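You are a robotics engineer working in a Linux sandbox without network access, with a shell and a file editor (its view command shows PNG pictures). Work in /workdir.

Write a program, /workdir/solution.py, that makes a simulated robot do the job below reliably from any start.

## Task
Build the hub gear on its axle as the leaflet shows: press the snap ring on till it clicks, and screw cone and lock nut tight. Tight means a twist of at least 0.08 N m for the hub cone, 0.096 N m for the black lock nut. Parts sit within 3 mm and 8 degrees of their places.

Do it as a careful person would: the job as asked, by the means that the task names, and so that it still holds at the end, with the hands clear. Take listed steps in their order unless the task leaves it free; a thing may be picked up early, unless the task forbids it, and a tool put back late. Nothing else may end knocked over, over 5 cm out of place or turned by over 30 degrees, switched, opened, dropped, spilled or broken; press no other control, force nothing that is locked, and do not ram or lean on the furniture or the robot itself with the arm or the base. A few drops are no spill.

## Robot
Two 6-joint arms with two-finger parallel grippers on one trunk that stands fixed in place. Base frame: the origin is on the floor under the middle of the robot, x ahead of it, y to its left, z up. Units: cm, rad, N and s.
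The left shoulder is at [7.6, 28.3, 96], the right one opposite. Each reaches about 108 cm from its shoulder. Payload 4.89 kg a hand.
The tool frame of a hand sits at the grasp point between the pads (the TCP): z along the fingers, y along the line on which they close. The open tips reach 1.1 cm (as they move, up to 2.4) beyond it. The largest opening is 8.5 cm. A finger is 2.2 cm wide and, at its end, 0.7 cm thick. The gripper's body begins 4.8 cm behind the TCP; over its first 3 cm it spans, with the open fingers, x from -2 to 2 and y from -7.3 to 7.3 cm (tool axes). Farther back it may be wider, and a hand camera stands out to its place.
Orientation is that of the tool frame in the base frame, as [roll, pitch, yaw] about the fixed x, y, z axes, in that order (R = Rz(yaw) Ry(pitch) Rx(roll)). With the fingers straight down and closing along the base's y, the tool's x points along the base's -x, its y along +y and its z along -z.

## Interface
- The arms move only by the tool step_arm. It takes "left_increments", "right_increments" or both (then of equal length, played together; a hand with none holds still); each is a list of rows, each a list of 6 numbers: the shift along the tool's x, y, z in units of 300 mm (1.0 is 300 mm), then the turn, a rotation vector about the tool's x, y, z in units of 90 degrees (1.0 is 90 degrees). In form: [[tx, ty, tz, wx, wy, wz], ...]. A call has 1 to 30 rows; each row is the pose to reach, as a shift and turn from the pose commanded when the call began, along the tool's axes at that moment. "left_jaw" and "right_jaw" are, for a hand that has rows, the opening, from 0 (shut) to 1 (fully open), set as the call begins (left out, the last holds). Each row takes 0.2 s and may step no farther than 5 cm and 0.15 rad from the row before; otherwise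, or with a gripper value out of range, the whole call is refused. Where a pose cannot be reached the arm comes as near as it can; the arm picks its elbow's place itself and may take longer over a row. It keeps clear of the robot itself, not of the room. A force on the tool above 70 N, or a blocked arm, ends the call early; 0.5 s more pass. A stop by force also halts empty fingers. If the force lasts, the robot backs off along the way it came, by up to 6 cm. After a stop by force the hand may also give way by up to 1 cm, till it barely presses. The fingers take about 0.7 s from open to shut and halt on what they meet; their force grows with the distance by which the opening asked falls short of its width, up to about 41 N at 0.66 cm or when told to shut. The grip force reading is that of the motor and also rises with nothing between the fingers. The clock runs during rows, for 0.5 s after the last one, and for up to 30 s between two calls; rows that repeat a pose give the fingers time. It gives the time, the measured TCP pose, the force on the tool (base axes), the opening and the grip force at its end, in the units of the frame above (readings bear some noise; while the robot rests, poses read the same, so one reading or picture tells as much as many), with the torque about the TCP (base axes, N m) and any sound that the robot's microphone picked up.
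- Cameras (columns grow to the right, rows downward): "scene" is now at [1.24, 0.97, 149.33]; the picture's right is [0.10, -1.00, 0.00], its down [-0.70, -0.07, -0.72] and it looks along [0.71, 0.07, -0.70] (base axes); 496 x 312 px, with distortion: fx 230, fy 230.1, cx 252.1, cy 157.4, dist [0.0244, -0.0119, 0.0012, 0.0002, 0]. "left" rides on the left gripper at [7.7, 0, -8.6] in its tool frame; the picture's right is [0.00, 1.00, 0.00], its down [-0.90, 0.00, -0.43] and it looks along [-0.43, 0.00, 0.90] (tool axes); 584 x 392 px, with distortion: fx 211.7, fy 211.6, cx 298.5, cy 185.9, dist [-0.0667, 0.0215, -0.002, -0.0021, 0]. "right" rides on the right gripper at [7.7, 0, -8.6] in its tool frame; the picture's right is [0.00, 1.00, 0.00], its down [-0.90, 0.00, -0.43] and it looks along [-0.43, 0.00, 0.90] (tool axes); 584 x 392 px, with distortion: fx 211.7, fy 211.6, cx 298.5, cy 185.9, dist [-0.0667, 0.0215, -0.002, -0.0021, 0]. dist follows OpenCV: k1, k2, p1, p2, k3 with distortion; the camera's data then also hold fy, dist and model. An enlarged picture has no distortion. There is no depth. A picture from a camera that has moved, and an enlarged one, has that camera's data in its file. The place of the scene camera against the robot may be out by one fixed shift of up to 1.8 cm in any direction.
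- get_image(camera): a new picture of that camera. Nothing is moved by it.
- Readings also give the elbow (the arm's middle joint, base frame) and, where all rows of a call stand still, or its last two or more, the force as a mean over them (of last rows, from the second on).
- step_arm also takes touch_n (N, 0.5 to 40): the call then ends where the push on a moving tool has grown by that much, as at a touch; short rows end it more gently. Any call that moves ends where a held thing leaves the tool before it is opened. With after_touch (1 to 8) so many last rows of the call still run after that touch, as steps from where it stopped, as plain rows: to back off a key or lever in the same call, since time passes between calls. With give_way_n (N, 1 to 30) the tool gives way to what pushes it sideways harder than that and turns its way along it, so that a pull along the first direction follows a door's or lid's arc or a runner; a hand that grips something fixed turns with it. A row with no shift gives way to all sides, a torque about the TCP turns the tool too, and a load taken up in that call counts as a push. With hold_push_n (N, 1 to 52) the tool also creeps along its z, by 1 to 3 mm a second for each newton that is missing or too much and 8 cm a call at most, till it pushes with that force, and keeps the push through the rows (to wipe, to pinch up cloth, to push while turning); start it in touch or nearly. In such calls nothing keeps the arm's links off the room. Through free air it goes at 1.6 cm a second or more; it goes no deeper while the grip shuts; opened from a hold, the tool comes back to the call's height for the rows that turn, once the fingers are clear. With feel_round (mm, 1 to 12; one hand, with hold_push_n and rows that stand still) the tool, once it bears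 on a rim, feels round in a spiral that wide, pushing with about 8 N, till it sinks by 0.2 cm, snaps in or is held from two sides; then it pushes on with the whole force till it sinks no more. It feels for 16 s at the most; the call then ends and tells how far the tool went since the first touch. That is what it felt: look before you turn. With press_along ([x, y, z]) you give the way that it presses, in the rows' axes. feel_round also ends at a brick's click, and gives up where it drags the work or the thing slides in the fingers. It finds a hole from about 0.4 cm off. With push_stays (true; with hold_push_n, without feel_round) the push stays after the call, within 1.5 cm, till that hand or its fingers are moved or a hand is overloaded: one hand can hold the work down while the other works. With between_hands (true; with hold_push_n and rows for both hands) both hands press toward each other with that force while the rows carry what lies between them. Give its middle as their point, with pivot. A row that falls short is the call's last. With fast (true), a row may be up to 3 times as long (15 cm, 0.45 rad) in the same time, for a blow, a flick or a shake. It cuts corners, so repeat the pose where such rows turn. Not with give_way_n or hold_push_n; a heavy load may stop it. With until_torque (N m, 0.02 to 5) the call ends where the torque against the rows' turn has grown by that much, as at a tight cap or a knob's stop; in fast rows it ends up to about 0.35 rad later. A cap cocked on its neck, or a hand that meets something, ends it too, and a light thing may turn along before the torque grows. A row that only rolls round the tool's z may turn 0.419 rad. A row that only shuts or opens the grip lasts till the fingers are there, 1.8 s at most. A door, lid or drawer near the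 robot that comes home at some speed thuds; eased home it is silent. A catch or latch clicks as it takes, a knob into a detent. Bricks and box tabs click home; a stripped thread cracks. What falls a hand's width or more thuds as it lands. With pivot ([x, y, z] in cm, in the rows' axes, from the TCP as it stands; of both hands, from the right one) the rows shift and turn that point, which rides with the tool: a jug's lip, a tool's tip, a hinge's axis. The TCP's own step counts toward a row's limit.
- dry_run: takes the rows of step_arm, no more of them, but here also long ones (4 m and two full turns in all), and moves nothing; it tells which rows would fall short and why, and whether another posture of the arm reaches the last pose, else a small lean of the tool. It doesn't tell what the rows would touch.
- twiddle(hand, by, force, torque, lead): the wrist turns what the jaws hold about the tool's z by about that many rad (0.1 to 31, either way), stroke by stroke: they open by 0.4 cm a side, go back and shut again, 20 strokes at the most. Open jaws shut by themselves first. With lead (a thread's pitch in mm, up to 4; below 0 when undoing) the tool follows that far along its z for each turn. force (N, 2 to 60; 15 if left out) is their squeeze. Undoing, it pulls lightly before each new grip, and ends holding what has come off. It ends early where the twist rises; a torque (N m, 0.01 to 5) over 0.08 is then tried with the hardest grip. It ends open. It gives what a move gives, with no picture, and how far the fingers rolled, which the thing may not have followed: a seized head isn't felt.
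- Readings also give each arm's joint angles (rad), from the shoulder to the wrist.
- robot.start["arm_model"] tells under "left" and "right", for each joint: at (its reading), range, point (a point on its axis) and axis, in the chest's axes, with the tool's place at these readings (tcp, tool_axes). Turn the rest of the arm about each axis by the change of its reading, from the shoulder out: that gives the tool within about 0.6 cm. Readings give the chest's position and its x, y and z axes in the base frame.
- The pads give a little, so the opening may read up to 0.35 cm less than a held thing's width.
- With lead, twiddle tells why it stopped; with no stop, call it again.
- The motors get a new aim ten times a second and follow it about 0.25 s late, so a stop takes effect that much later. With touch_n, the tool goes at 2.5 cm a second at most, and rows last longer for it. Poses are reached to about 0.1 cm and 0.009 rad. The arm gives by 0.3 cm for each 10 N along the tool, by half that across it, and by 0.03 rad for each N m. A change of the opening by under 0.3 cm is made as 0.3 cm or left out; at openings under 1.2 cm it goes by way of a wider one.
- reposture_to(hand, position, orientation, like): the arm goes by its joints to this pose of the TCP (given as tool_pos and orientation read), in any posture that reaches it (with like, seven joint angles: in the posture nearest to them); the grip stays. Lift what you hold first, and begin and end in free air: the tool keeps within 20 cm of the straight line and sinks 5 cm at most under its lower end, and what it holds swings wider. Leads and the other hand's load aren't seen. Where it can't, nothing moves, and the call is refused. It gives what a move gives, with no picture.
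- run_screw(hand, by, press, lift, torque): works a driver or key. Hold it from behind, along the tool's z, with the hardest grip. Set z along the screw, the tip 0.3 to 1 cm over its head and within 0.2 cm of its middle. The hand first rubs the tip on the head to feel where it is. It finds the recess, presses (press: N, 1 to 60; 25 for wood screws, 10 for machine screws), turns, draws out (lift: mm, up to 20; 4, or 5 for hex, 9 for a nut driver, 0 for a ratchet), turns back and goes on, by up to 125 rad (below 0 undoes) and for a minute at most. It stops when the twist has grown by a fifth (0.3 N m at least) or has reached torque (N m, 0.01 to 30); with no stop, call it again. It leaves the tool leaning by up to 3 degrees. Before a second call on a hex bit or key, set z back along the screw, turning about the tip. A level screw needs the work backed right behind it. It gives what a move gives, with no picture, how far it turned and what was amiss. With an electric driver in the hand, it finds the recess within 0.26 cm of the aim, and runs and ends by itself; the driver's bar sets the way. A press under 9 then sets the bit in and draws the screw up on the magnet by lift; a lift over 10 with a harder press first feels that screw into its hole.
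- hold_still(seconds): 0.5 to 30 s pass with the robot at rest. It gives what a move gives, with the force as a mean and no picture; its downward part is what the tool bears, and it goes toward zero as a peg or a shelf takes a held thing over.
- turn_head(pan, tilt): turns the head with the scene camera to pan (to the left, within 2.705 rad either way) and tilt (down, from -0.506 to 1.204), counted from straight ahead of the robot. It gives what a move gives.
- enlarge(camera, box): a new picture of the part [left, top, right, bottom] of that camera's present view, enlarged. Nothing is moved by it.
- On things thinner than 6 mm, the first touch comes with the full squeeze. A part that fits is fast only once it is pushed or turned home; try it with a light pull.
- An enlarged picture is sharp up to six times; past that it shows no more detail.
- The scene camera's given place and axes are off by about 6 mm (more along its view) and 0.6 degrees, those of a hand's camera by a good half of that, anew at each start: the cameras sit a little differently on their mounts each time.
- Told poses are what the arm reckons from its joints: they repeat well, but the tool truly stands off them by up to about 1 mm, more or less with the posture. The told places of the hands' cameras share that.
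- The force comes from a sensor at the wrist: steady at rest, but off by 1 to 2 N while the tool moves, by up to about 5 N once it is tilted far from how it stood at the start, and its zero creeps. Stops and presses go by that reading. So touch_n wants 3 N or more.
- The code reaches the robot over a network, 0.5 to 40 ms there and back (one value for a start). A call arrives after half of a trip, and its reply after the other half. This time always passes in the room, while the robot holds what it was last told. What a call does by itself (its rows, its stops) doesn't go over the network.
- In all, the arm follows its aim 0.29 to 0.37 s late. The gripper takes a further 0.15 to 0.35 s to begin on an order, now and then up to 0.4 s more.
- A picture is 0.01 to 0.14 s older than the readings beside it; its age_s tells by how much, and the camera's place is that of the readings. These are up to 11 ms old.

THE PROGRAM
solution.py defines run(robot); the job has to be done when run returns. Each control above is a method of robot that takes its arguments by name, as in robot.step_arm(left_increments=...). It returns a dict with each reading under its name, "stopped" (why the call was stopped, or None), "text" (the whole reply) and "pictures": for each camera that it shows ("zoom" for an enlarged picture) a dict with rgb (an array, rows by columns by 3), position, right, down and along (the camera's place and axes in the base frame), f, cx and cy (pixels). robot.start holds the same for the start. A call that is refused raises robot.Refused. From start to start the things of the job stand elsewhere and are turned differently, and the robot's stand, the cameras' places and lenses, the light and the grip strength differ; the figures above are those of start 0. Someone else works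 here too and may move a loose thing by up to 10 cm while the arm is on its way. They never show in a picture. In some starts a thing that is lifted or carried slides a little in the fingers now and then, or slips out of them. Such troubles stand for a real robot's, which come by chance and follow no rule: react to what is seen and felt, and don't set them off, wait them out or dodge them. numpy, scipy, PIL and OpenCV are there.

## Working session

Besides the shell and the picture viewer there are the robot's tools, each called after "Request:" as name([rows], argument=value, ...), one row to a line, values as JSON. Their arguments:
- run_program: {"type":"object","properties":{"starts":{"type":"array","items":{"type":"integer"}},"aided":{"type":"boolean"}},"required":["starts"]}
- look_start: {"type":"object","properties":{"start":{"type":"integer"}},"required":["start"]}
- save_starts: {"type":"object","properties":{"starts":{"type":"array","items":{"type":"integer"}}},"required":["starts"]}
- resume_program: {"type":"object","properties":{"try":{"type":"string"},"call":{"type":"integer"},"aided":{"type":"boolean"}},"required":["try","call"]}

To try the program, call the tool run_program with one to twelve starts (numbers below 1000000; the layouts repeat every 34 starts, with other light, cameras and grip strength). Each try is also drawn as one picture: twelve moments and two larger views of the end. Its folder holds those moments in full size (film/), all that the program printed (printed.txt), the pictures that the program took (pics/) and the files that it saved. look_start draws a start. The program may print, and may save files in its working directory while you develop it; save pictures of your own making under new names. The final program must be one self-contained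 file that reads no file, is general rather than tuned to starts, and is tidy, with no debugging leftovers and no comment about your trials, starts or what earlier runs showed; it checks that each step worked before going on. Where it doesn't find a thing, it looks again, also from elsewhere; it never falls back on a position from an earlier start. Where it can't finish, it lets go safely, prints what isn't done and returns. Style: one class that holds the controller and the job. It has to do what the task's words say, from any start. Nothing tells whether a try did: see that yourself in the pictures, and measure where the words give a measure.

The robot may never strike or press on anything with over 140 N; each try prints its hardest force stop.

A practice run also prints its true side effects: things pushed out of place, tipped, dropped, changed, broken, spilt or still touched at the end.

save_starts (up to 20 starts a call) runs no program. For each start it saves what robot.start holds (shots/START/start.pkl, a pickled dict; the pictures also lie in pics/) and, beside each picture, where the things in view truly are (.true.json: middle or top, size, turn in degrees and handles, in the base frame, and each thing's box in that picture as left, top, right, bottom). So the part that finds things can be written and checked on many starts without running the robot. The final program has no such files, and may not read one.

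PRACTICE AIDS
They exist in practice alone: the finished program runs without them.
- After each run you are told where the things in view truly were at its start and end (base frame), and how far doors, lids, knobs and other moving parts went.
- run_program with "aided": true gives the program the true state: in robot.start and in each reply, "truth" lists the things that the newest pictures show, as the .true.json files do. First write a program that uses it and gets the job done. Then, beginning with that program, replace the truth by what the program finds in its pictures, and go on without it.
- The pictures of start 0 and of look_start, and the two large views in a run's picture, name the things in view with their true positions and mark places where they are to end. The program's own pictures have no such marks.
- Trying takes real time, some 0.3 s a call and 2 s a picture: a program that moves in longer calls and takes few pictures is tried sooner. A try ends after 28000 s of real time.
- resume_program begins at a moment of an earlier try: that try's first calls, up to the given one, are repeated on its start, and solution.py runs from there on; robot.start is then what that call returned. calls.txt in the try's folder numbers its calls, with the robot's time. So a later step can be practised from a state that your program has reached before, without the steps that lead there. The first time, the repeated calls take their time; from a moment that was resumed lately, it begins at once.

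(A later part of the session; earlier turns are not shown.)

```bash
cd /workdir && ls && wc -l src/*.py && ls runs | tail -30
```

```text
__pycache__
data
dev
pics
runs
shots
solution.py
src
src_ctx5
start0
t0.py
    88 src/a_geom.py
   123 src/b_shapes.py
   147 src/c_kit.py
   214 src/d_vision.py
   288 src/e_hand.py
   217 src/f_motion.py
   271 src/g_sight.py
   537 src/h_job.py
  1885 total
021_start9
022_start10
022_start12
022_start4
022_start6
022_start7
023_start34
023_start36
023_start40
023_start42
023_start44
023_start45
023_start46
023_start48
023_start50
023_start51
023_start52
023_start53
024_start1
024_start11
024_start13
024_start14
024_start15
024_start17
024_start3
024_start4
024_start5
024_start6
024_start7
024_start9
```

```bash
cd /workdir && cat src/h_job.py
```

```text
    # ------------------------------------------------------------ planning a grip

    def seat_poses(self, part):
        """The poses in which a part may end."""
        guide = self.stand if part.guide == "axle" else self.where[part.guide]
        with_carrier = part.guide == "planet carrier" or part.name == "clutch"
        yaw = yaw_of(self.where["planet carrier"] if with_carrier else self.stand)
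        base = pose([*guide[:2, 3], self.stand[2, 3]], UP * yaw)
        count = part.form.fold if part.form.fold > 1 or part.name == "snap ring" else 24
        return [base @ part.seat @ pose(turn=UP * 2 * np.pi * k / count) for k in range(count)]

    def over_axle(self, T, gap):
        """A part's pose raised till its underside is that far over the axle's end."""
        return shifted(T, UP * (self.stand[2, 3] + AXLE_TOP + gap - T[2, 3]))

    def on_stand(self, T):
        x, y, z = apply(inverse(self.stand), T[:3, 3])
        return np.hypot(x, y) < 3.5 and z > 3

    def way_out(self, T, tool):
        """The shift that lifts a part clear, as nearly upward as the pads' faces allow."""
        height = self.over_axle(T, 1.5)[2, 3] - T[2, 3] if self.on_stand(T) else 3.5
        return unit(UP - tool[2, 1] * tool[:3, 1]) * height

    def let_go_height(self, tool_at_seat, boxes, points):
        """How far above its seat a part must be let go for the hand to stay clear."""
        lowest = np.inf
        for rise in (9, 7, 5.5, 4.5, 3.5, 3, 2.5, 2.1, 1.8, 1.5, 1.3, 1.1, 0.9, 0.7, 0.55, 0.4, 0.3, 0.2, 0.1, 0):
            if self.clearance(shifted(tool_at_seat, UP * rise), boxes, points) < 0.07:
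                break
            lowest = rise
        return lowest

    def best_seat(self, hand, part, grip, seats, drop_at, limit=np.inf):
        """Of (cost, seat) pairs the one that suits a grip best; the seat is None if none costs under the limit."""
        chosen = None
        for cost, seat in seats:
            put = seat @ grip
            least = self.spare(hand, put, self.over_axle(seat, 1.6) @ grip)
            cost += 0.15 * abs(self.posture(hand, put).roll) + 0.3 * max(3.0 - least, 0) + max(1.8 - least, 0)
            if least > 0.1 and cost < limit:
                drop = drop_at(tuple(put.round(3).flat))
                cost += drop * (0.5 if part.guide == "axle" else 1.5)
                if drop < 2.6 and cost < limit:
                    limit, chosen = cost, seat
        return limit, chosen

    def drops(self, part):
        """Gives let_go_height for a part as a function of the hand's pose, written as a flat tuple."""
        boxes, points = self.hand_boxes(part.width + 0.4), self.obstacles(part.name, self.stand)
        return cache(lambda put: self.let_go_height(np.reshape(put, (4, 4)), boxes, points))

    def tried(self, T):
        """A cost for a pose of the hand that is like those that have failed on this part."""
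        return sum(max(3 - 0.4 * apart(T, failed), 0) for failed in self.missed)

    def plan(self, part, grips, seats, play=0.9):
        """The best hand and grip for a part, with the best of the seats if there are any; None if none will do.

        The fingers come down opened by play more than the grip's width."""
        lying = self.where[part.name]
        poses = [T for T in (lying, flipped(part.form, lying)) if T[2, 2] > -0.7] if part.reversible else [lying]
        points, drop_at = self.obstacles(part.name, lying), self.drops(part)
        boxes = {width: self.hand_boxes(width + play, width + 0.3) for width in {way[1] for way in grips}}
        chosen, lowest = None, np.inf
        for (cost, width, grip), T, hand in product(sorted(grips, key=lambda way: way[0]), poses, HANDS):
            take, seat = T @ grip, None
            cost += 0.3 * (hand in self.parked) + 3 * (1 + take[2, 2])
            if cost >= lowest or take[2, 2] > -0.3 or abs(take[2, 1]) > 0.6:
                continue
            approach = [shifted(take, share * self.way_out(T, take)) for share in (0, 0.15, 0.4, 1)]
            cost += 0.15 * abs(self.posture(hand, take).roll) + self.tried(take)
            if cost >= lowest or self.spare(hand, take, approach[-1]) < 0.25:
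                continue
            gap = self.clearance(take, boxes[width], points)
            cost += 5 * max(0.25 - gap, 0)
            if (gap < -0.03 or cost >= lowest
                    or not self.is_free(hand, approach, boxes[width], points, min(gap, 0.1) - 0.02)):
                continue
            if seats:
                cost, seat = self.best_seat(hand, part, grip, [(cost, S) for S in seats], drop_at, lowest)
            if cost < lowest:
                chosen, lowest = Record(hand=hand, lying=T, width=width, play=play, grip=grip, seat=seat), cost
                chosen.info = 'cost %.1f gap %.2f' % (cost, gap) + (' drop %.1f spare %.1f' % (drop_at(tuple((seat @ grip).round(3).flat)), self.spare(hand, seat @ grip, self.over_axle(seat, 1.6) @ grip)) if seats else '') #dev
        if chosen: self.log('PLAN', part.name, chosen.hand, 'lean %.0f' % (180 - np.degrees(lean_of(chosen.grip))), chosen.info)
        return chosen

    def seat_in_reach(self, hand, wish):
        """The seat for a part as it now sits in the fingers: the one wished for, unless another suits far better."""
        load = self.held[hand]
        seats = [(min(apart(wish, T), 1.5), T) for T in self.seat_poses(load.part)]
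        seat = self.best_seat(hand, load.part, inverse(load.pose), seats, self.drops(load.part))[1]
        if seat is None:
            raise RuntimeError(f"the {load.part.name} cannot be brought onto the axle in this grip")
        return seat

    # ------------------------------------------------------------ taking and fitting a part

    def take(self, part, plan):
        """Picks a part up, after a last look at it."""
        hand, form, T = plan.hand, part.form, plan.lying
        out = self.way_out(T, T @ plan.grip)
        self.missed.append(T @ plan.grip)
        self.travel(hand, shifted(T @ plan.grip, out), jaw=min(plan.width + 2.5, OPEN))
        view = self.look(hand, apply(T, UP * form.height / 2), form.radius + 0.6)
        view.screens = self.stack() if self.on_stand(T) else []
        score, T = locate([view], form, T, [0.3, 0.3, 0, 0, 0, 0.05 * bool(form.fold)])
        self.note("pre " + part.name, view, form, T, score, (T - plan.lying)[:3, 3])
        if score < 0.35 - 2 * form.wire:
            raise RuntimeError(f"the {part.name} is not where it was")
        self.where[part.name], take = T, T @ plan.grip
        self.move(hand, shifted(take, 0.75 * out), jaw=plan.width + plan.play)
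        self.move(hand, take, step=0.5, touch_n=6)
        self.log("down", (inverse(take) @ self.tool(hand))[:3, 3], self.force(hand))
        if np.linalg.norm((self.tool(hand) - take)[:3, 3]) > 0.3:
            raise RuntimeError(f"something is in the way of the {part.name}")
        self.grip(hand, take, plan)
        self.log("grip", self.opening(hand), self.reading[f"{hand}_grip_force"], self.force(hand))
        if not self.squeezes(hand) or abs(self.opening(hand) - plan.width) > 0.3:
            raise RuntimeError(f"the {part.name} is not gripped as meant")
        self.held[hand] = Record(part=part, width=plan.width, pose=inverse(self.tool(hand)) @ T)
        self.way = [self.where.pop(part.name)]
        self.move(hand, shifted(take, out), step=0.8)
        self.see_held(hand)
        self.missed.pop()

    def grip(self, hand, take, plan):
        """Shuts the fingers. On the bare board they are pressed down, or their rounded tips ride over a thin part."""
        height = self.height_of(take, self.hand_boxes(plan.width))
        if height > 0.12:
            self.set_jaw(hand, plan.width - 0.45)
            if self.squeezes(hand):
                self.set_jaw(hand, 0)
            return
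        for depth in (0.13, 0.65, 0.35, 0.13):
            self.move(hand, shifted(take, UP * 0.5), jaw=plan.width + plan.play)
            self.move(hand, shifted(take, -UP * (height + depth)), step=0.3)
            self.set_jaw(hand, plan.width - 0.45)
            self.log("pinch", depth, self.opening(hand), self.reading[f"{hand}_grip_force"], self.force(hand))
            self.move(hand, shifted(take, UP * 0.15), step=0.3)
            if self.squeezes(hand):
                return

    def stack(self, without=None):
        """The shapes and poses of the axle and what is on it."""
        return [(AXLE, self.stand)] * (without != "axle") + [(PART[name].form, self.where[name])
                                                             for name in self.built if name != without]

    def squeezes(self, hand):
        return self.reading[f"{hand}_grip_force"] > 6

    def holds(self, hand):
        load = self.held[hand]
        return bool(load) and self.squeezes(hand) and self.opening(hand) > 0.5 * load.width

    def see_held(self, hand):
        """Sees how a part sits between the pads, where it may have slid and tipped."""
        load = self.held[hand]
        if not self.holds(hand):
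            raise RuntimeError(f"the {load.part.name} slipped out of the fingers")
        form, tool = load.part.form, self.tool(hand)
        view = self.look(hand, apply(tool @ load.pose, UP * form.height / 2), form.radius + 0.5)
        view.camera = facing(0) @ inverse(tool) @ view.camera
        guess, slack = facing(0) @ load.pose, [0.3, 0.3, 0.2, 0.03, 0.1, 0.1 * bool(form.fold)]
        starts = [guess @ pose(turn=UP * turn) for turn in ((0, -0.13, 0.13) if form.fold > 1 else (0,))]
        score, T = best(locate([view], form, start, [0.3, 0.3, 0.02, 0, 0, slack[5]], 0.25) for start in starts)
        if not form.wire:
            score, T = settle([view], form, T, slack)
        slid = best(locate([view], form, nudge(start, [0, 0, z, 0, tip, 0], form.height / 2), slack, 0.6)
                    for start in (starts if score < 0.45 else [T])
                    for z, tip in product((-0.3, 0, 0.3), np.arange(-2, 3) * 0.15))
        if slid[0] > score + 0.1 + form.wire:
            score, T = slid
        T = kept_in_range(view, form, T, guess)
        self.note("held " + load.part.name, view, form, T, score, (T - guess)[:3, 3], np.degrees(turn_of(T @ inverse(guess))), self.truth(load.part))
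        if score < 0.3:
            raise RuntimeError(f"the {load.part.name} sits badly in the fingers")
        load.pose = inverse(facing(0)) @ T

    def see_guide(self, hand, seat):
        """Looks past a held part at what it is to go onto, and notes where that stands."""
        load = self.held[hand]
        guide = load.part.guide
        form, T = (AXLE, self.stand) if guide == "axle" else (PART[guide].form, self.where[guide])
        middle = apply(T, UP * (form.height - 1.0))
        above = self.over_axle(seat, 1.6) @ inverse(load.pose)
        points, boxes = self.obstacles(near=seat), self.hand_boxes(self.opening(hand), load=load)
        choices = [(-9.0, above)]
        for distance in (0, 1.5, 3, 4.5, 6):
            for offset in around(distance, np.arange(12 if distance else 1) * np.pi / 6):
                goal = shifted(above, [*offset, 0])
                if self.spare(hand, goal) < 0.3 or not self.is_free(hand, [goal], boxes, points, 0.5):
                    continue
                camera = self.camera_pose(hand, goal)
                trial = Record(f=100.0, centre=np.array([130.0, 85.0]), size=np.array([260, 170]), camera=camera,
                               blind=np.zeros((170, 260), np.uint8), screens=[(load.part.form, goal @ load.pose)])
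                blind_fingers(trial, goal, self.opening(hand))
                relative = inverse(camera) @ T
                share = len(outline(trial, form, relative)[0]) / len(seen_edges(form, inverse(relative)[:3, 3]))
                slant = np.arccos(unit(camera[:3, 3] - middle)[2])
                choices.append((4 * share - abs(slant - 0.3) - 0.03 * distance, goal))
        self.travel(hand, best(choices)[1])
        self.see_held(hand)
        view = self.look(hand, middle, max(form.radius + 0.6, 1.8))
        view.screens = self.stack(guide) + [(load.part.form, self.tool(hand) @ load.pose)]
        yaws = (0, -0.15, 0.15) if form.fold else (0,)
        score, found = best(locate([view], form, T @ pose(turn=UP * yaw), [0.2, 0.2, 0.03, 0, 0, 0.1 * bool(form.fold)])
                            for yaw in yaws)
        self.note("guide " + guide, view, form, found, score, (found - T)[:3, 3], np.degrees(yaw_of(inverse(T) @ found)))
        if score < 0.3:
            raise RuntimeError(f"the {guide} is not where it was")
        found[2, 3] = T[2, 3]
        if guide == "axle":
            self.stand = found
        else:
            self.where[guide] = found

    def rise(self, hand, seat):
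        """How far a held part is above its seat."""
        return (self.tool(hand) @ self.held[hand].pose - seat)[2, 3]

    def sink(self, hand, seat, start, end, ledges, **options):
        """Lowers a held part between two heights over its seat, slowly where it may catch."""
        heights = [start]
        while heights[-1] > end:
            nearest = min(abs(heights[-1] - ledge - 0.1) for ledge in (*ledges, end))
            heights.append(max(heights[-1] - (0.15 if nearest < 0.45 else 0.45), end))
        rows = [shifted(seat, UP * height) @ inverse(self.held[hand].pose) for height in heights]
        return self.follow(hand, self.line(hand, self.aim[hand], rows[0], 0.5) + rows, **options)

    def fit_on(self, hand, seat):
        """Lowers a held part as far as the fingers can follow it; gives its seat."""
        part = self.held[hand].part
        top = AXLE_TOP - part.seat[2, 3]
        on_axle = part.form.tubes[0, 0] < 0.6 and not part.seat[:2, 3].any()
        ledges = [height for height in (top * on_axle, part.catch) if height]
        offsets = (0, 0), (0, 0), (0, 0), (0.13, 0), (-0.13, 0), (0, 0), (0, 0.13), (0, -0.13)
        for attempt, offset in enumerate(offsets):
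            if attempt in (0, 2, 5):
                seat = self.seat_in_reach(hand, seat)
                self.see_guide(hand, seat)
                seat = self.seat_in_reach(hand, seat)
                self.move(hand, self.over_axle(seat, 1.2) @ inverse(self.held[hand].pose))
                drop = self.drops(part)(tuple((seat @ inverse(self.held[hand].pose)).round(3).flat)) + 0.04
            aim = shifted(seat, [*offset, 0])
            self.sink(hand, aim, self.rise(hand, seat), drop, ledges, touch_n=6)
            self.log("  sunk", self.rise(hand, seat), drop, ledges, (self.tool(hand) @ self.held[hand].pose - aim)[:2, 3], self.force(hand), self.truth(part))
            before = np.inf
            while drop + 0.15 < self.rise(hand, seat) < before - 0.2:
                before = self.rise(hand, seat)
                self.sink(hand, aim, before, drop, [*ledges, before], touch_n=10, give_way_n=3)
                self.log("  pushed", self.rise(hand, seat), (self.tool(hand) @ self.held[hand].pose - aim)[:2, 3], self.force(hand), self.truth(part))
< truncated lines 253-289 >
..., 3], np.degrees(turn_of(inverse(seat) @ T)), self.truth(part))
        if score < enough:
            del self.where[part.name]
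            return False
        self.where[part.name], miss = T, (T - seat)[:3, 3]
        askew = keyed and abs(wrap(yaw_of(inverse(seat) @ T), 2 * np.pi / form.fold)) > 0.11
        return np.hypot(*miss[:2]) < 0.3 and -0.4 < miss[2] < play and lean_of(T) < 0.12 and not askew

    def free_spots(self, radius):
        """Spots on the board with room for a part of this radius, or with the most room that there is."""
        spots = grid(-10.5, 4.2, -29, 28, 1.0)
        room = np.minimum(cKDTree(apply(inverse(self.board), self.obstacles())[:, :2]).query(spots)[0], 4.5)
        order = np.argsort(spots[:, 0] + 0.1 * np.abs(spots[:, 1]) - 8 * room)
        return spots[order][room[order] > min(radius + 0.5, room.max() - 0.7)][:60:4]

    def put_aside(self, hand, on_peg):
        """Sets a held part down as upright as it can: a thin one on its peg if allowed, else on the board."""
        load, points, boxes = self.held[hand], self.obstacles(), self.hand_boxes(self.opening(hand) + 0.5)
        form, spots = load.part.form, self.free_spots(load.part.form.radius)
        tools = [facing(*np.radians(angles)) for angles in product(range(-180, 180, 30), range(-85, 61, 5))]
        turns = [T @ load.pose for T in sorted(tools, key=lambda T: lean_of(T @ load.pose) - 0.1 * lean_of(T))]
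        places = [placed(turn, load.part.home[:3, 3]) for turn in turns
                  if on_peg and load.part.low < 0 and lean_of(turn) < 0.08]
        places += [set_down(form, placed(turn, [*spot, 0])) for turn, spot in product(turns, spots)]
        for place in places:
            goal = self.board @ place @ inverse(load.pose)
            near, above = shifted(goal, UP * 0.7), shifted(goal, UP * 3.5)
            if self.spare(hand, goal, above) > 0.5 and self.is_free(hand, [near, above], boxes, points, 0.1):
                self.log('ASIDE', place[:3, 3], np.degrees(lean_of(place)), np.degrees(lean_of(goal)))
                self.travel(hand, above)
                drop = self.let_go_height(goal, boxes, points) + 0.03
                self.move(hand, shifted(goal, UP * drop), step=0.5, touch_n=6)
                self.where[load.part.name] = self.board @ place
                self.way = [self.board @ place]
                return self.let_go(hand, 4.0)
        raise RuntimeError(f"there is no room to set the {load.part.name} down")

    def push_clear(self, part):
        """Pushes a part that cannot be gripped to a freer spot, with the shut fingertips."""
        T = self.where[part.name]
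        hull, points, boxes = apply(T, part.form.hull), self.obstacles(part.name, T), self.hand_boxes(0)
        heights = max(hull[:, 2].min() + 0.25, hull[:, 2].mean() - 0.4), self.board[2, 3] + 0.15
        tree, choices = cKDTree(points[points[:, 2] > hull[:, 2].min() + 0.3]), []
        for way in level(around(1, np.arange(12) * np.pi / 6), 0):
            room = [tree.query(hull + distance * way)[0].min() for distance in (0, 0.7, 1.5, 3)]
            end = self.spot_of(part, shifted(T, 3 * way))
            if (min(room) < min(room[0] - 0.1, 0.5) or room[-1] < min(room[0] + 0.5, 1.5)
                    or not within(end, BENCH_AREA, -part.form.radius) or ground(end) > ground(self.spot_of(part, T))):
                continue
            for hand, z, heading, lean in product(HANDS, heights, range(-180, 180, 30), range(-60, 31, 15)):
                start = (pose([*hull[:, :2].mean(0), z]) @ facing(*np.radians([heading, lean]))
                         @ pose([-PAD * np.sign(lean), 0, -tip_reach(0)]))
                while gap_to(boxes, apply(inverse(start), np.vstack([hull, hull - 1.5 * UP]))) < 0.2:
                    start = shifted(start, -0.3 * way)
                poses = [shifted(start, by) for by in (3 * UP, 0 * UP, 1.7 * way, 3.4 * way, 3.4 * way + 3 * UP)]
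                if self.spare(hand, *poses) > 0.3 and self.is_free(hand, poses, boxes, points, 0.1):
                    gain = min(room[-1], 3) - way @ self.board[:3, 0] - 2 * abs(lean) + abs(way @ start[:3, 1])
                    choices.append((gain - self.tried(start), (hand, poses, way)))
        if not choices:
            raise RuntimeError(f"the {part.name} lies out of reach")
        hand, poses, way = best(choices)[1]
        self.log("PUSH", hand, np.degrees(lean_of(poses[0])), way @ self.board[:3, :3])
        self.missed.append(poses[1])
        self.travel(hand, poses[0], jaw=0.01)
        self.move(hand, poses[1], step=0.5, touch_n=6)
        self.move(hand, shifted(self.aim[hand], 3.4 * way), step=0.3, touch_n=10)
        self.move(hand, shifted(self.aim[hand], 3.5 * UP), step=0.8)
        self.where[part.name], self.way = shifted(T, 2.5 * way), [T]

    def move_aside(self, part):
        """Brings a part that lies awkwardly to where it can be gripped better."""
        grips = rough_grips(part)
        plan = self.plan(part, grips, []) or self.plan(part, grips, [], play=0.45)
        if not plan:
            return self.push_clear(part)
        self.take(part, plan)
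        self.put_aside(plan.hand, on_peg=np.linalg.norm((plan.lying - self.board @ part.home)[:3, 3]) > 0.3)

    def mount_part(self, part, again):
        """Takes a part from where it lies to its seat and checks it there."""
        play = 0.9 if part.name in TWIST else 0.28
        if again > 1:
            self.find_stand()
        last = self.where.get(part.name, self.stand @ part.seat)
        if again and self.on_stand(last):
            seat = min(self.seat_poses(part), key=lambda T: apart(T, last))
            if self.is_seated(self.nearest_hand(seat[:3, 3]), part, seat, play):
                return
        if (again or part.name in LOOSE) and not self.on_stand(self.where.get(part.name, self.stand)):
            self.find(part)
        if len(self.missed) > 1:
            self.find_neighbours(part)
        plan = self.plan(part, all_turns(fitting_grips(part), part.flats), self.seat_poses(part))
        if not plan:
            self.move_aside(part)
            raise RuntimeError(f"the {part.name} could not be taken to the axle as it lay")
        self.take(part, plan)
        seat = self.fit_on(plan.hand, plan.seat)
        self.let_go(plan.hand, self.way_off_axle(plan.hand))
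        if not self.is_seated(plan.hand, part, seat, play):
            raise RuntimeError(f"the {part.name} does not sit right")

    # ------------------------------------------------------------ snap ring and threads

    def press_snap_ring(self, part, again):
        """Presses on the ring with both fingertips till it is heard to snap."""
        ring, opening = self.where[part.name], 3.5
        top, points, boxes = apply(ring, UP * part.form.height), self.obstacles(near=ring), self.hand_boxes(opening)
        choices = []
        for hand, lean, heading in product(HANDS, SMALL_LEANS, np.radians(np.arange(-90, 91, 15))):
            T = pose(top) @ facing(heading, lean) @ pose([-PAD * min(lean / 0.06, 1), 0, -tip_reach(opening)])
            if (self.spare(hand, T, shifted(T, UP * 4)) > 0.2
                    and self.is_free(hand, [shifted(T, UP)], boxes, points, 0.1)):
                turn = abs(wrap(self.posture(hand, T).roll - again, np.pi))
                choices.append((-lean - 0.01 * (turn + (hand in self.parked)), (hand, T)))
        if not choices:
            raise RuntimeError("the snap ring is out of reach")
        hand, T = best(choices)[1]
        self.travel(hand, shifted(T, UP * 4), jaw=opening)
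        self.move(hand, shifted(T, UP * 0.5))
        self.move(hand, shifted(T, UP * -0.3), step=0.2, touch_n=6)
        self.log("touch", (self.tool(hand) - T)[:3, 3], self.force(hand), self.sounds)
        for force in (36, 52):
            if "snap" not in self.sounds:
                self.follow(hand, [self.aim[hand]] * 4, hold_push_n=force, press_along=(-UP @ T[:3, :3]).tolist())
                self.log("press", force, (self.tool(hand) - T)[:3, 3], self.force(hand), self.opening(hand), self.sounds)
        self.move(hand, shifted(T, UP * 4), jaw=opening + 0.6)
        if "snap" not in self.sounds:
            raise RuntimeError("the snap ring did not click")

    def turning_pose(self, part):
        """The hand that can turn a nut on the axle, its pose at the start of a stroke and the stroke's angle."""
        nut = self.where[part.name]
        points, boxes = self.obstacles(part.name, nut), self.hand_boxes(part.width + 0.9)
        for lean in SMALL_LEANS:
            stroke, choices = np.pi if lean < 0.08 else np.pi / 3, []
            for hand, k in product(HANDS, range(6)):
                down = facing(yaw_of(nut) + k * np.pi / 3) @ pose([0, 0, -tip_reach(part.width)])
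                tips = nut[:3, 3] + UP * (part.low + 0.08 + 0.8 * lean)
                start = pose(tips, lean * np.cross(self.posture(hand, shifted(down, tips)).outward, UP)) @ down
                poses = [start @ pose(turn=UP * stroke * share) for share in np.linspace(0, 1, 13)]
                if (self.spare(hand, *poses, shifted(start, UP * 2.2)) > 0.15
                        and self.is_free(hand, poses, boxes, points, 0)):
                    choices.append((-abs(self.posture(hand, poses[6]).roll) - (hand in self.parked), (hand, start)))
            if choices:
                return (*best(choices)[1], stroke)
        raise RuntimeError(f"the {part.name} is out of reach")

    def run_down(self, part):
        """Turns a nut down its thread, stroke by stroke, till it meets resistance at its seat."""
        hand, start, stroke = self.turning_pose(part)
        nut = self.where[part.name]
        left = nut[2, 3] - (self.stand @ part.seat)[2, 3]
        self.travel(hand, shifted(start, UP * 2.2), jaw=part.width + 1.0)
        angle, sunk, stops = 0.0, 0.0, 0
        while stops < (1 if sunk > left - 0.15 else 3) and sunk < left + 0.3:
            self.move(hand, shifted(start, -UP * min(sunk, left)) @ pose(turn=UP * wrap(angle, np.pi / 3)), step=0.6)
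            reply = self.order("twiddle", hand=hand, by=stroke, lead=10 * PITCH, torque=0.08)
            self.aim[hand], self.aim_weight[hand] = self.tool(hand), 1
            angle += reply["fingers rolled"]
            if reply["stopped"]: self.log("twiddled", angle, left, (self.tool(hand) - start)[:3, 3], wrap(yaw_of(inverse(start) @ self.tool(hand)) - angle, np.pi / 3), self.force(hand), self.opening(hand))
            sunk, stops = angle * PITCH / 2 / np.pi, stops + 1 if reply["stopped"] else 0
        self.move(hand, shifted(self.aim[hand], UP * self.way_off_axle(hand)), step=0.6, jaw=part.width + 1.0)
        if not self.is_seated(hand, part, pose(nut[:3, 3] - UP * left, UP * (yaw_of(nut) - angle)), 0.2):
            raise RuntimeError(f"the {part.name} does not run down its thread")

    def twist(self, hand):
        """The torque about the upright that the wrist feels, as a mean of several readings."""
        readings = [dict(self.reading)] + [self.order("hold_still", seconds=0.5) for _ in range(2)]
        return np.mean([reading[f"{hand}_wrist_torque"][2] for reading in readings])

    def screw(self, part, again):
        """Runs a nut down, then turns it on in small steps till it holds well over the twist asked for."""
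        if again:
            self.mount_part(part, again)
        self.run_down(part)
        hand, start, _ = self.turning_pose(part)
        self.travel(hand, shifted(start, UP * 2.2), jaw=part.width + 1.0)
        self.move(hand, start, step=0.6)
        rest, twist = self.twist(hand), 0.0
        self.set_jaw(hand, 0)
        self.log('gripped', rest, self.reading[f"{hand}_wrist_torque"][2], self.opening(hand))
        for angle in np.arange(1, 11) * 0.025:
            if twist < 1.6 * TWIST[part.name]:
                self.follow(hand, [start @ pose(turn=UP * angle)])
                twist = self.twist(hand) - rest
                self.log('step', angle, twist, self.force(hand), self.opening(hand))
        self.set_jaw(hand, part.width + 1.0)
        self.move(hand, shifted(self.aim[hand], UP * self.way_off_axle(hand)), step=0.6)
        if twist < 1.25 * TWIST[part.name]:
            raise RuntimeError(f"the {part.name} is not tight")

    # ------------------------------------------------------------ the job

    def recover(self):
        """Frees and lifts the hands after a step went wrong; a part that is still held is set down."""
        for hand in set(HANDS) - self.parked:
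            load, tool = self.held[hand], self.tool(hand)
            lift = self.way_off_axle(hand) if self.on_stand(tool) else max(self.board[2, 3] + 7 - tool[2, 3], 0.5)
            if self.holds(hand):
                self.move(hand, shifted(tool, UP * lift), step=0.8)
                self.put_aside(hand, on_peg=True)
                continue
            if load:
                self.way.append(tool)
                if np.hypot(*(tool - self.stand)[:2, 3]) > 5:
                    self.where[load.part.name] = self.way[0]
            self.let_go(hand, lift)

    def persist(self, step, part):
        """Does a step, and begins it anew from a safe state if it goes wrong."""
        self.missed, self.way = [], []
        for again in range(TRIES):
            try:
                if again:
                    self.recover()
                return step(part, again)
            except (RuntimeError, ValueError) as trouble:
                print(f"{part.name}: {trouble}")
                self.log("TROUBLE", trouble, "" if isinstance(trouble, RuntimeError) else traceback.format_exc())
        raise RuntimeError(f"the {part.name} could not be fitted")

    def withdraw(self):
        """Takes both hands clear; what one still holds is first lowered till it touches down."""
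        for hand in HANDS:
            with suppress(RuntimeError):
                if self.holds(hand):
                    self.move(hand, placed(self.aim[hand], [*self.aim[hand][:2, 3], BENCH_HEIGHT]), step=0.5, touch_n=6)
                    self.let_go(hand, self.way_off_axle(hand))
                self.park(hand)

    def build(self):
        try:
            self.take_stock(self.map_bench())
            for part in PARTS:
                self.snapshot(part.name)
                self.persist(self.mount_part, part)
                if part.name == "snap ring":
                    self.persist(self.press_snap_ring, part)
                if part.name in TWIST:
                    self.persist(self.screw, part)
                self.built.append(part.name)
            print("The hub is built.")
        except (RuntimeError, ValueError) as trouble:
            print(f"Stopped: {trouble}. Not done: {', '.join(p.name for p in PARTS if p.name not in self.built)}.")
            with suppress(RuntimeError, ValueError):
                if any(self.held.values()):
                    self.recover()
        self.withdraw()
```

```bash
cd /workdir && sed -n 250,292p src/h_job.py; cat src/c_kit.py
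```

```text
                before = self.rise(hand, seat)
                self.sink(hand, aim, before, drop, [*ledges, before], touch_n=10, give_way_n=3)
                self.log("  pushed", self.rise(hand, seat), (self.tool(hand) @ self.held[hand].pose - aim)[:2, 3], self.force(hand), self.truth(part))
            if not self.holds(hand):
                raise RuntimeError(f"the {part.name} slipped out of the fingers")
            if self.rise(hand, seat) < max(drop + 0.2, min(ledges) - 0.4):
                return seat
            self.note("stuck", self.look(hand, (self.tool(hand) @ self.held[hand].pose)[:3, 3], 3), part.form, self.tool(hand) @ self.held[hand].pose, 0)
            lift = top + 1.6 - self.rise(hand, seat) if attempt in (1, 4, 7) else 0.6
            self.move(hand, shifted(self.aim[hand], UP * lift), step=0.8)
        raise RuntimeError(f"the {part.name} does not go on")

    def let_go(self, hand, lift):
        """Opens the fingers a little and draws them straight up."""
        self.set_jaw(hand, self.opening(hand) + 0.45)
        self.held[hand] = None
        self.move(hand, shifted(self.aim[hand], UP * lift), step=1.2)

    def way_off_axle(self, hand):
        return max(self.stand[2, 3] + AXLE_TOP + 4.0 - self.aim[hand][2, 3], 0.5)

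    def is_seated(self, hand, part, seat, play):
        """Looks from two sides whether a part sits level on the axle, at most by play above its seat."""
        self.where[part.name] = shifted(seat, UP * max(self.where.get(part.name, seat)[2, 3] - seat[2, 3], 0))
        form, middle = part.form, apply(seat, UP * part.form.height)
        side, views = np.arctan2(*(self.camera_pose(hand, self.aim[hand])[:2, 3] - middle[:2])[::-1]), []
        side = np.pi + np.clip(wrap(side - np.pi), -1.0, 1.0)
        for x, y in (around(0.3, [side + 0.5])[0], around(0.75, [side - 0.5])[0]):
            self.view_from(hand, middle, [x, y, 1], 15)
            views.append(self.look(hand, middle, form.radius + 1.0))
            views[-1].screens = self.stack(part.name)
        keyed, enough = form.fold in (1, 4) and not form.wire, SEATED_MATCH.get(part.name, 0.38)
        score, T = best(locate(views, form, seat @ spin, [0.2, 0.2, 0.1, 0, 0, 0.2 * bool(form.fold)])
                        for spin in spins(form, 48 // form.fold if keyed else 1))
        fits = [locate(views, form, shifted(seat, UP * z) @ spin, [0.3, 0.3, 0.4, 0.15, 0.15, 0.2],
                       0.4 if score > enough else 3.0) for z, spin in product((0, 0.3, 0.6, 1.0, 1.6), spins(form, 3))]
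        amiss = best([(score + 0.1 + form.wire, None), *(pair for pair in fits if not self.is_another(part, pair[1]))])
        if amiss[1] is not None:
            score, T = amiss
        for view in views: self.note("after " + part.name, view, form, T, score, (T - seat)[:3, 3], np.degrees(turn_of(inverse(seat) @ T)), self.truth(part))
        if score < enough:
            del self.where[part.name]
            return False

# ---------------------------------------------------------------- the kit
# The board's frame has its origin on the board under the axle, x toward the leaflet.

BENCH_HEIGHT = 74.0
BOARD_THICKNESS = 1.2
BENCH_AREA = (-16.3, 24.0, -48.0, 34.0)
BOARD_AREA = (-13.74, 7.68, -32.42, 31.62)
OTHER_BOARD_AREA = (-12.8, 6.3, -85.0, -36.36)
FOOT_AREA = (-4.0, 4.0, -4.0, 4.0)
FOOT_HEIGHT = 2.2
AXLE_TOP = 12.9
AXLE_RADIUS = 0.49
BORE = 0.53
PITCH = 0.1
TWIST = {"hub cone": 0.08, "lock nut": 0.096}
SEATED_MATCH = {"clutch spring": 0.3, "snap ring": 0.58}
TRIES = 10
PINS = around(1.57, np.pi / 4 + np.arange(4) * np.pi / 2)


def rectangle(x0, x1, y0, y1):
    return np.array([[x0, y0], [x1, y0], [x1, y1], [x0, y1]])


def on_leaflet(points):
    """Points given as (way up the leaning leaflet, y), in the board's frame."""
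    up, y = np.transpose(points)
    return np.column_stack([8.25 + 0.485 * up, y, 0.875 * up - 1.0])


def gear_shape(bore):
    wheel = teeth(16, 0.7, 0.878, 0.3, 0.13)
    return shape([tube(bore, 0.78, 0, 1, smooth=False)],
                 [path(level(wheel, 1.0), spacing=0.08), path(level(wheel, 0.0), spacing=0.3), circle(bore, 1.0)], 16)


def clutch_shape():
    faces = [level([[0.86, y], [x, y], [x, -y], [0.86, -y]], z) for x, y, z in ((1.49, 0.24, 0.07), (1.5, 0.25, 0.45))]
    arms = [path(apply(pose(turn=UP * k * np.pi / 2), face), False, 0.06) for k in range(4) for face in faces]
    ends = [tube(0, 0.3, 0.04, 0.47, c, False) for r in (0.95, 1.25) for c in around(r, np.arange(4) * np.pi / 2)]
    return turned([(BORE, 0.85, 0, 0.9)], ends, arms + circles((0.6, 0), (0.81, 0)), 4)


def gear_ring_shape():
    """The teeth in its lower half leave no smooth inner edge below."""
    return shape([tube(2.42, 2.85, 0, 2.2)], circles((2.81, 2.2), (2.85, 2.16), (2.84, 0.02), (2.49, 2.2), (2.42, 2.13)))


def spring_shape():
    turns = np.linspace(0, 5.5, 176)
    line = level(around(0.65, 2 * np.pi * turns), np.interp(turns, [0.6, 4.9], [0.09, 1.31]))
    coils = np.hstack([line, unit(np.gradient(line, axis=0))])
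    return shape([tube(0.55, 0.71, 0.25, 1.1), tube(0.7, 0.7, 0, 1.4, smooth=False)], [coils[:30], coils[-36:]], 1,
                 wire=0.065, side_on=shape([tube(0, 0.6, 0.1, 1.3, smooth=False)], [coils], 1, wire=0.062))


def sprocket_shape():
    top, bottom = (path(level(teeth(16, 2.905, 3.61, 0.36, 0.05), z), spacing=0.2) for z in (0.29, 0.01))
    return turned([(1.74, 2.2, 0.3, 0.9)], [tube(1.74, 3.45, 0, 0.3, smooth=False)],
                  [top, bottom[np.hypot(*bottom[:, :2].T) < 3.4], circle(1.76, 0.01)], 16)


def snap_ring_shape():
    ends = [path(level(np.outer([1.74, 2.24], end), 0.4), False, 0.04) for end in around(1, np.radians([-98, -82]))]
    return shape([tube(1.73, 2.24, 0, 0.4)],
                 ends + [circle(r, z, gap=0.16) for r, z in ((2.24, 0.4), (1.73, 0.4), (2.24, 0.0))], 1)


def cage_shape():
    balls = around(2.09, np.pi / 2 + np.arange(18) * np.pi / 9)
    return shape([tube(1.8, 2.37, 0.15, 0.35, smooth=False)],
                 circles((2.37, 0.31), (1.81, 0.29)) + [circle(0.25, 0.36, c)[::3] for c in balls], 18)


AXLE = shape([tube(0, AXLE_RADIUS, 4.1, AXLE_TOP - 2.9), tube(0, AXLE_RADIUS, AXLE_TOP - 2.9, AXLE_TOP - 0.2),
              tube(0, 0.44, AXLE_TOP - 0.3, AXLE_TOP, smooth=False)],
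             3 * circles((0.395, AXLE_TOP)) + circles((0.48, AXLE_TOP - 0.2)))
STAND = shape([*AXLE.tubes, tube(0, 1.5, FOOT_HEIGHT, 4.2, smooth=False)],
              [AXLE.edges, path(level(rectangle(*FOOT_AREA), FOOT_HEIGHT), spacing=0.3)])
LEAFLET = shape([tube(0, 0, 0, 0)], [path(on_leaflet([[3, -21], [30, -21], [30, 21], [3, 21]]), False, 0.8)])


def part(name, form, home, peg, width, low, seat, guide="axle", catch=0.0, flats=0, spot=(0, 0), reversible=False):
    """A part waits at home on its peg (radius, height). It is gripped at this width, with the fingertips
    at height low, and across flats if it has that many. It goes to height seat over spot, lined up by
    its guide; from catch above the seat on, it has to pass other parts."""
    shoulder = max(z1 for _, outer, _, z1, x, y, _ in form.tubes if outer + np.hypot(x, y) > width / 2 - 0.1)
    return Record(name=name, form=form, home=pose(home), peg=peg, width=width, low=low, shoulder=shoulder, flats=flats,
                  seat=pose([*spot, seat]), guide=guide, catch=catch, reversible=reversible)


PARTS = [
    part("planet carrier",
         turned([(BORE, 2.0, 0, 0.75), (BORE, 2.85, 0.75, 1.05)], [tube(0, 0.25, 1.05, 2.72, c) for c in PINS],
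                [circle(r, z, c) for c in PINS for r, z in ((0.17, 2.75), (0.25, 2.67), (0.25, 1.05))], 4),
         (3.5, 10.8, 0), (0.47, 1.0), 5.7, 0.45, 4.2),
    part("sun gear", gear_shape(BORE), (4.2, 17.1, 0.4), (0.65, 1.1), 1.52, 0.35, 5.27, reversible=True),
    *[part(f"planet gear {k + 1}", gear_shape(0.28), (-10.21, 8.12 + 5 * k, 0.4), (0.5, 1.1), 1.52, 0.5, 5.27,
           "planet carrier", 1.68, spot=PINS[k], reversible=True) for k in range(4)],
    part("carrier plate",
         turned([(BORE, 2.225, 0, 0.3), (BORE, 0.85, 0.3, 0.9)],
                edges=2 * [circle(0.3, z, c) for c in PINS for z in (0, 0.3)], fold=4),
         (-3.815, 10.1, 0.8), (1.3, 1.45), 4.4, -0.25, 6.28, "planet carrier", 0.67),
    part("gear ring", gear_ring_shape(), (2.82, 26.11, 0), (2.3, 1.0), 5.7, 0.9, 5.27, "carrier plate", 1.0),
    part("clutch", clutch_shape(), (-3.21, 17.41, 0.6), (0.7, 1.25), 3.0, -0.05, 7.19, flats=4),
    part("clutch spring", spring_shape(), (-4.9, 23.35, 0.2), (0.65, 1.2), 1.42, 0.5, 8.1, reversible=True),
    part("spring collar", turned([(BORE, 0.8, 0, 0.4)]), (-7.5, 28.42, 0.8), (0.7, 1.1), 1.56, -0.1, 9.5,
         reversible=True),
    part("ball ring", turned([(1.7, 2.36, 0, 0.4), (1.7, 2.9, 0.4, 0.82), (2.4, 2.9, 0.82, 1.35)]),
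         (3.17, -10.41, 0), (1.65, 0.9), 5.8, 0.55, 7.12, "gear ring", 0.38),
    part("ball cage", cage_shape(), (3.45, -19.21, 0.8), (2.05, 1.2), 4.7, -0.1, 7.98, "ball ring", 0.4,
         reversible=True),
    part("driver",
         shape([tube(0.9, 1.7, 0, 0.4), tube(0.9, 2.5, 0.4, 0.7), tube(0.9, 1.7, 0.7, 1.87),
                tube(1.14, 1.69, 1.87, 2.25, smooth=False)],
               circles((2.5, 0.67), (2.5, 0.42), (1.7, 2.15), (1.6, 2.25), (1.16, 2.25), (0.9, 1.87), (1.7, 0.72),
                       (1.69, 0.02), (0.92, 0.04))),
         (3.16, -27.57, 0), (0.85, 0.9), 3.4, 1.05, 8.1, catch=1.8),
    part("hub sprocket", sprocket_shape(), (-7.03, -11.59, 0.5), (2.2, 1.15), 4.4, 0.42, 8.82, "driver", 1.53),
    part("snap ring", snap_ring_shape(), (-5.23, -20.89, 0.8), (2.0, 1.15), 4.48, -0.1, 9.85, "driver", 0.5,
         reversible=True),
    part("hub cone",
         shape([tube(0.52, 0.75, 0.1, 0.5, smooth=False), tube(0.52, 0.9, 0.25, 0.6, smooth=False),
                tube(0.52, 1.25, 0.5, 0.69, smooth=False), tube(0.52, 0.8, 0.6, 1.4, smooth=False),
                tube(0.65, 0.75, 0, 0.2, smooth=False)],
               [hexagon(1.59, 0.69, 1.38),
                *circles((1.21, 0.66), (1.25, 0.56), (1.04, 0.5), (0.75, 0), (0.526, 0.14), *2 * [(0.545, 1.36)])], 6),
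         (-4.33, -28.6, 0.2), (0.7, 1.2), 1.6, 0.8, 9.95, flats=6),
    part("lock washer", turned([(BORE, 1.0, 0, 0.2)]), (-11.45, -22.89, 0.9), (0.75, 1.1), 1.98, -0.32, 11.35,
         reversible=True),
    part("lock nut",
         shape([tube(0.47, 0.8, 0, 0.8, smooth=False)], [hexagon(1.6, 0.02, 0.78), circle(0.54, 0.79)], 6),
         (-10.45, -28.58, 0.5), (0.7, 1.2), 1.6, 0.15, 11.55, flats=6, reversible=True),
]
PART = {p.name: p for p in PARTS}

LOOSE = ("planet carrier", "gear ring", "ball ring", "driver", "hub cone", "clutch spring")
LANDMARKS = [p for p in PARTS if p.name not in LOOSE]

PEGGED = joined([(p.form, p.home) for p in LANDMARKS])
BOARD = shape([tube(0, AXLE_RADIUS, 0, 1, smooth=False)],
              [path(level(rectangle(*BOARD_AREA), 0), spacing=1.8),
               path(level(rectangle(*FOOT_AREA), FOOT_HEIGHT), spacing=1),
               path([[-4, -4, 0], [-4, 4, 0]], False, 0.8), path(on_leaflet([[30, -15], [30, 15]]), False, 2),
               *[circle(p.form.radius, p.home[2, 3] + 0.3, p.home[:2, 3])[::6]
                 for p in LANDMARKS if p.form.radius > 2]])
```

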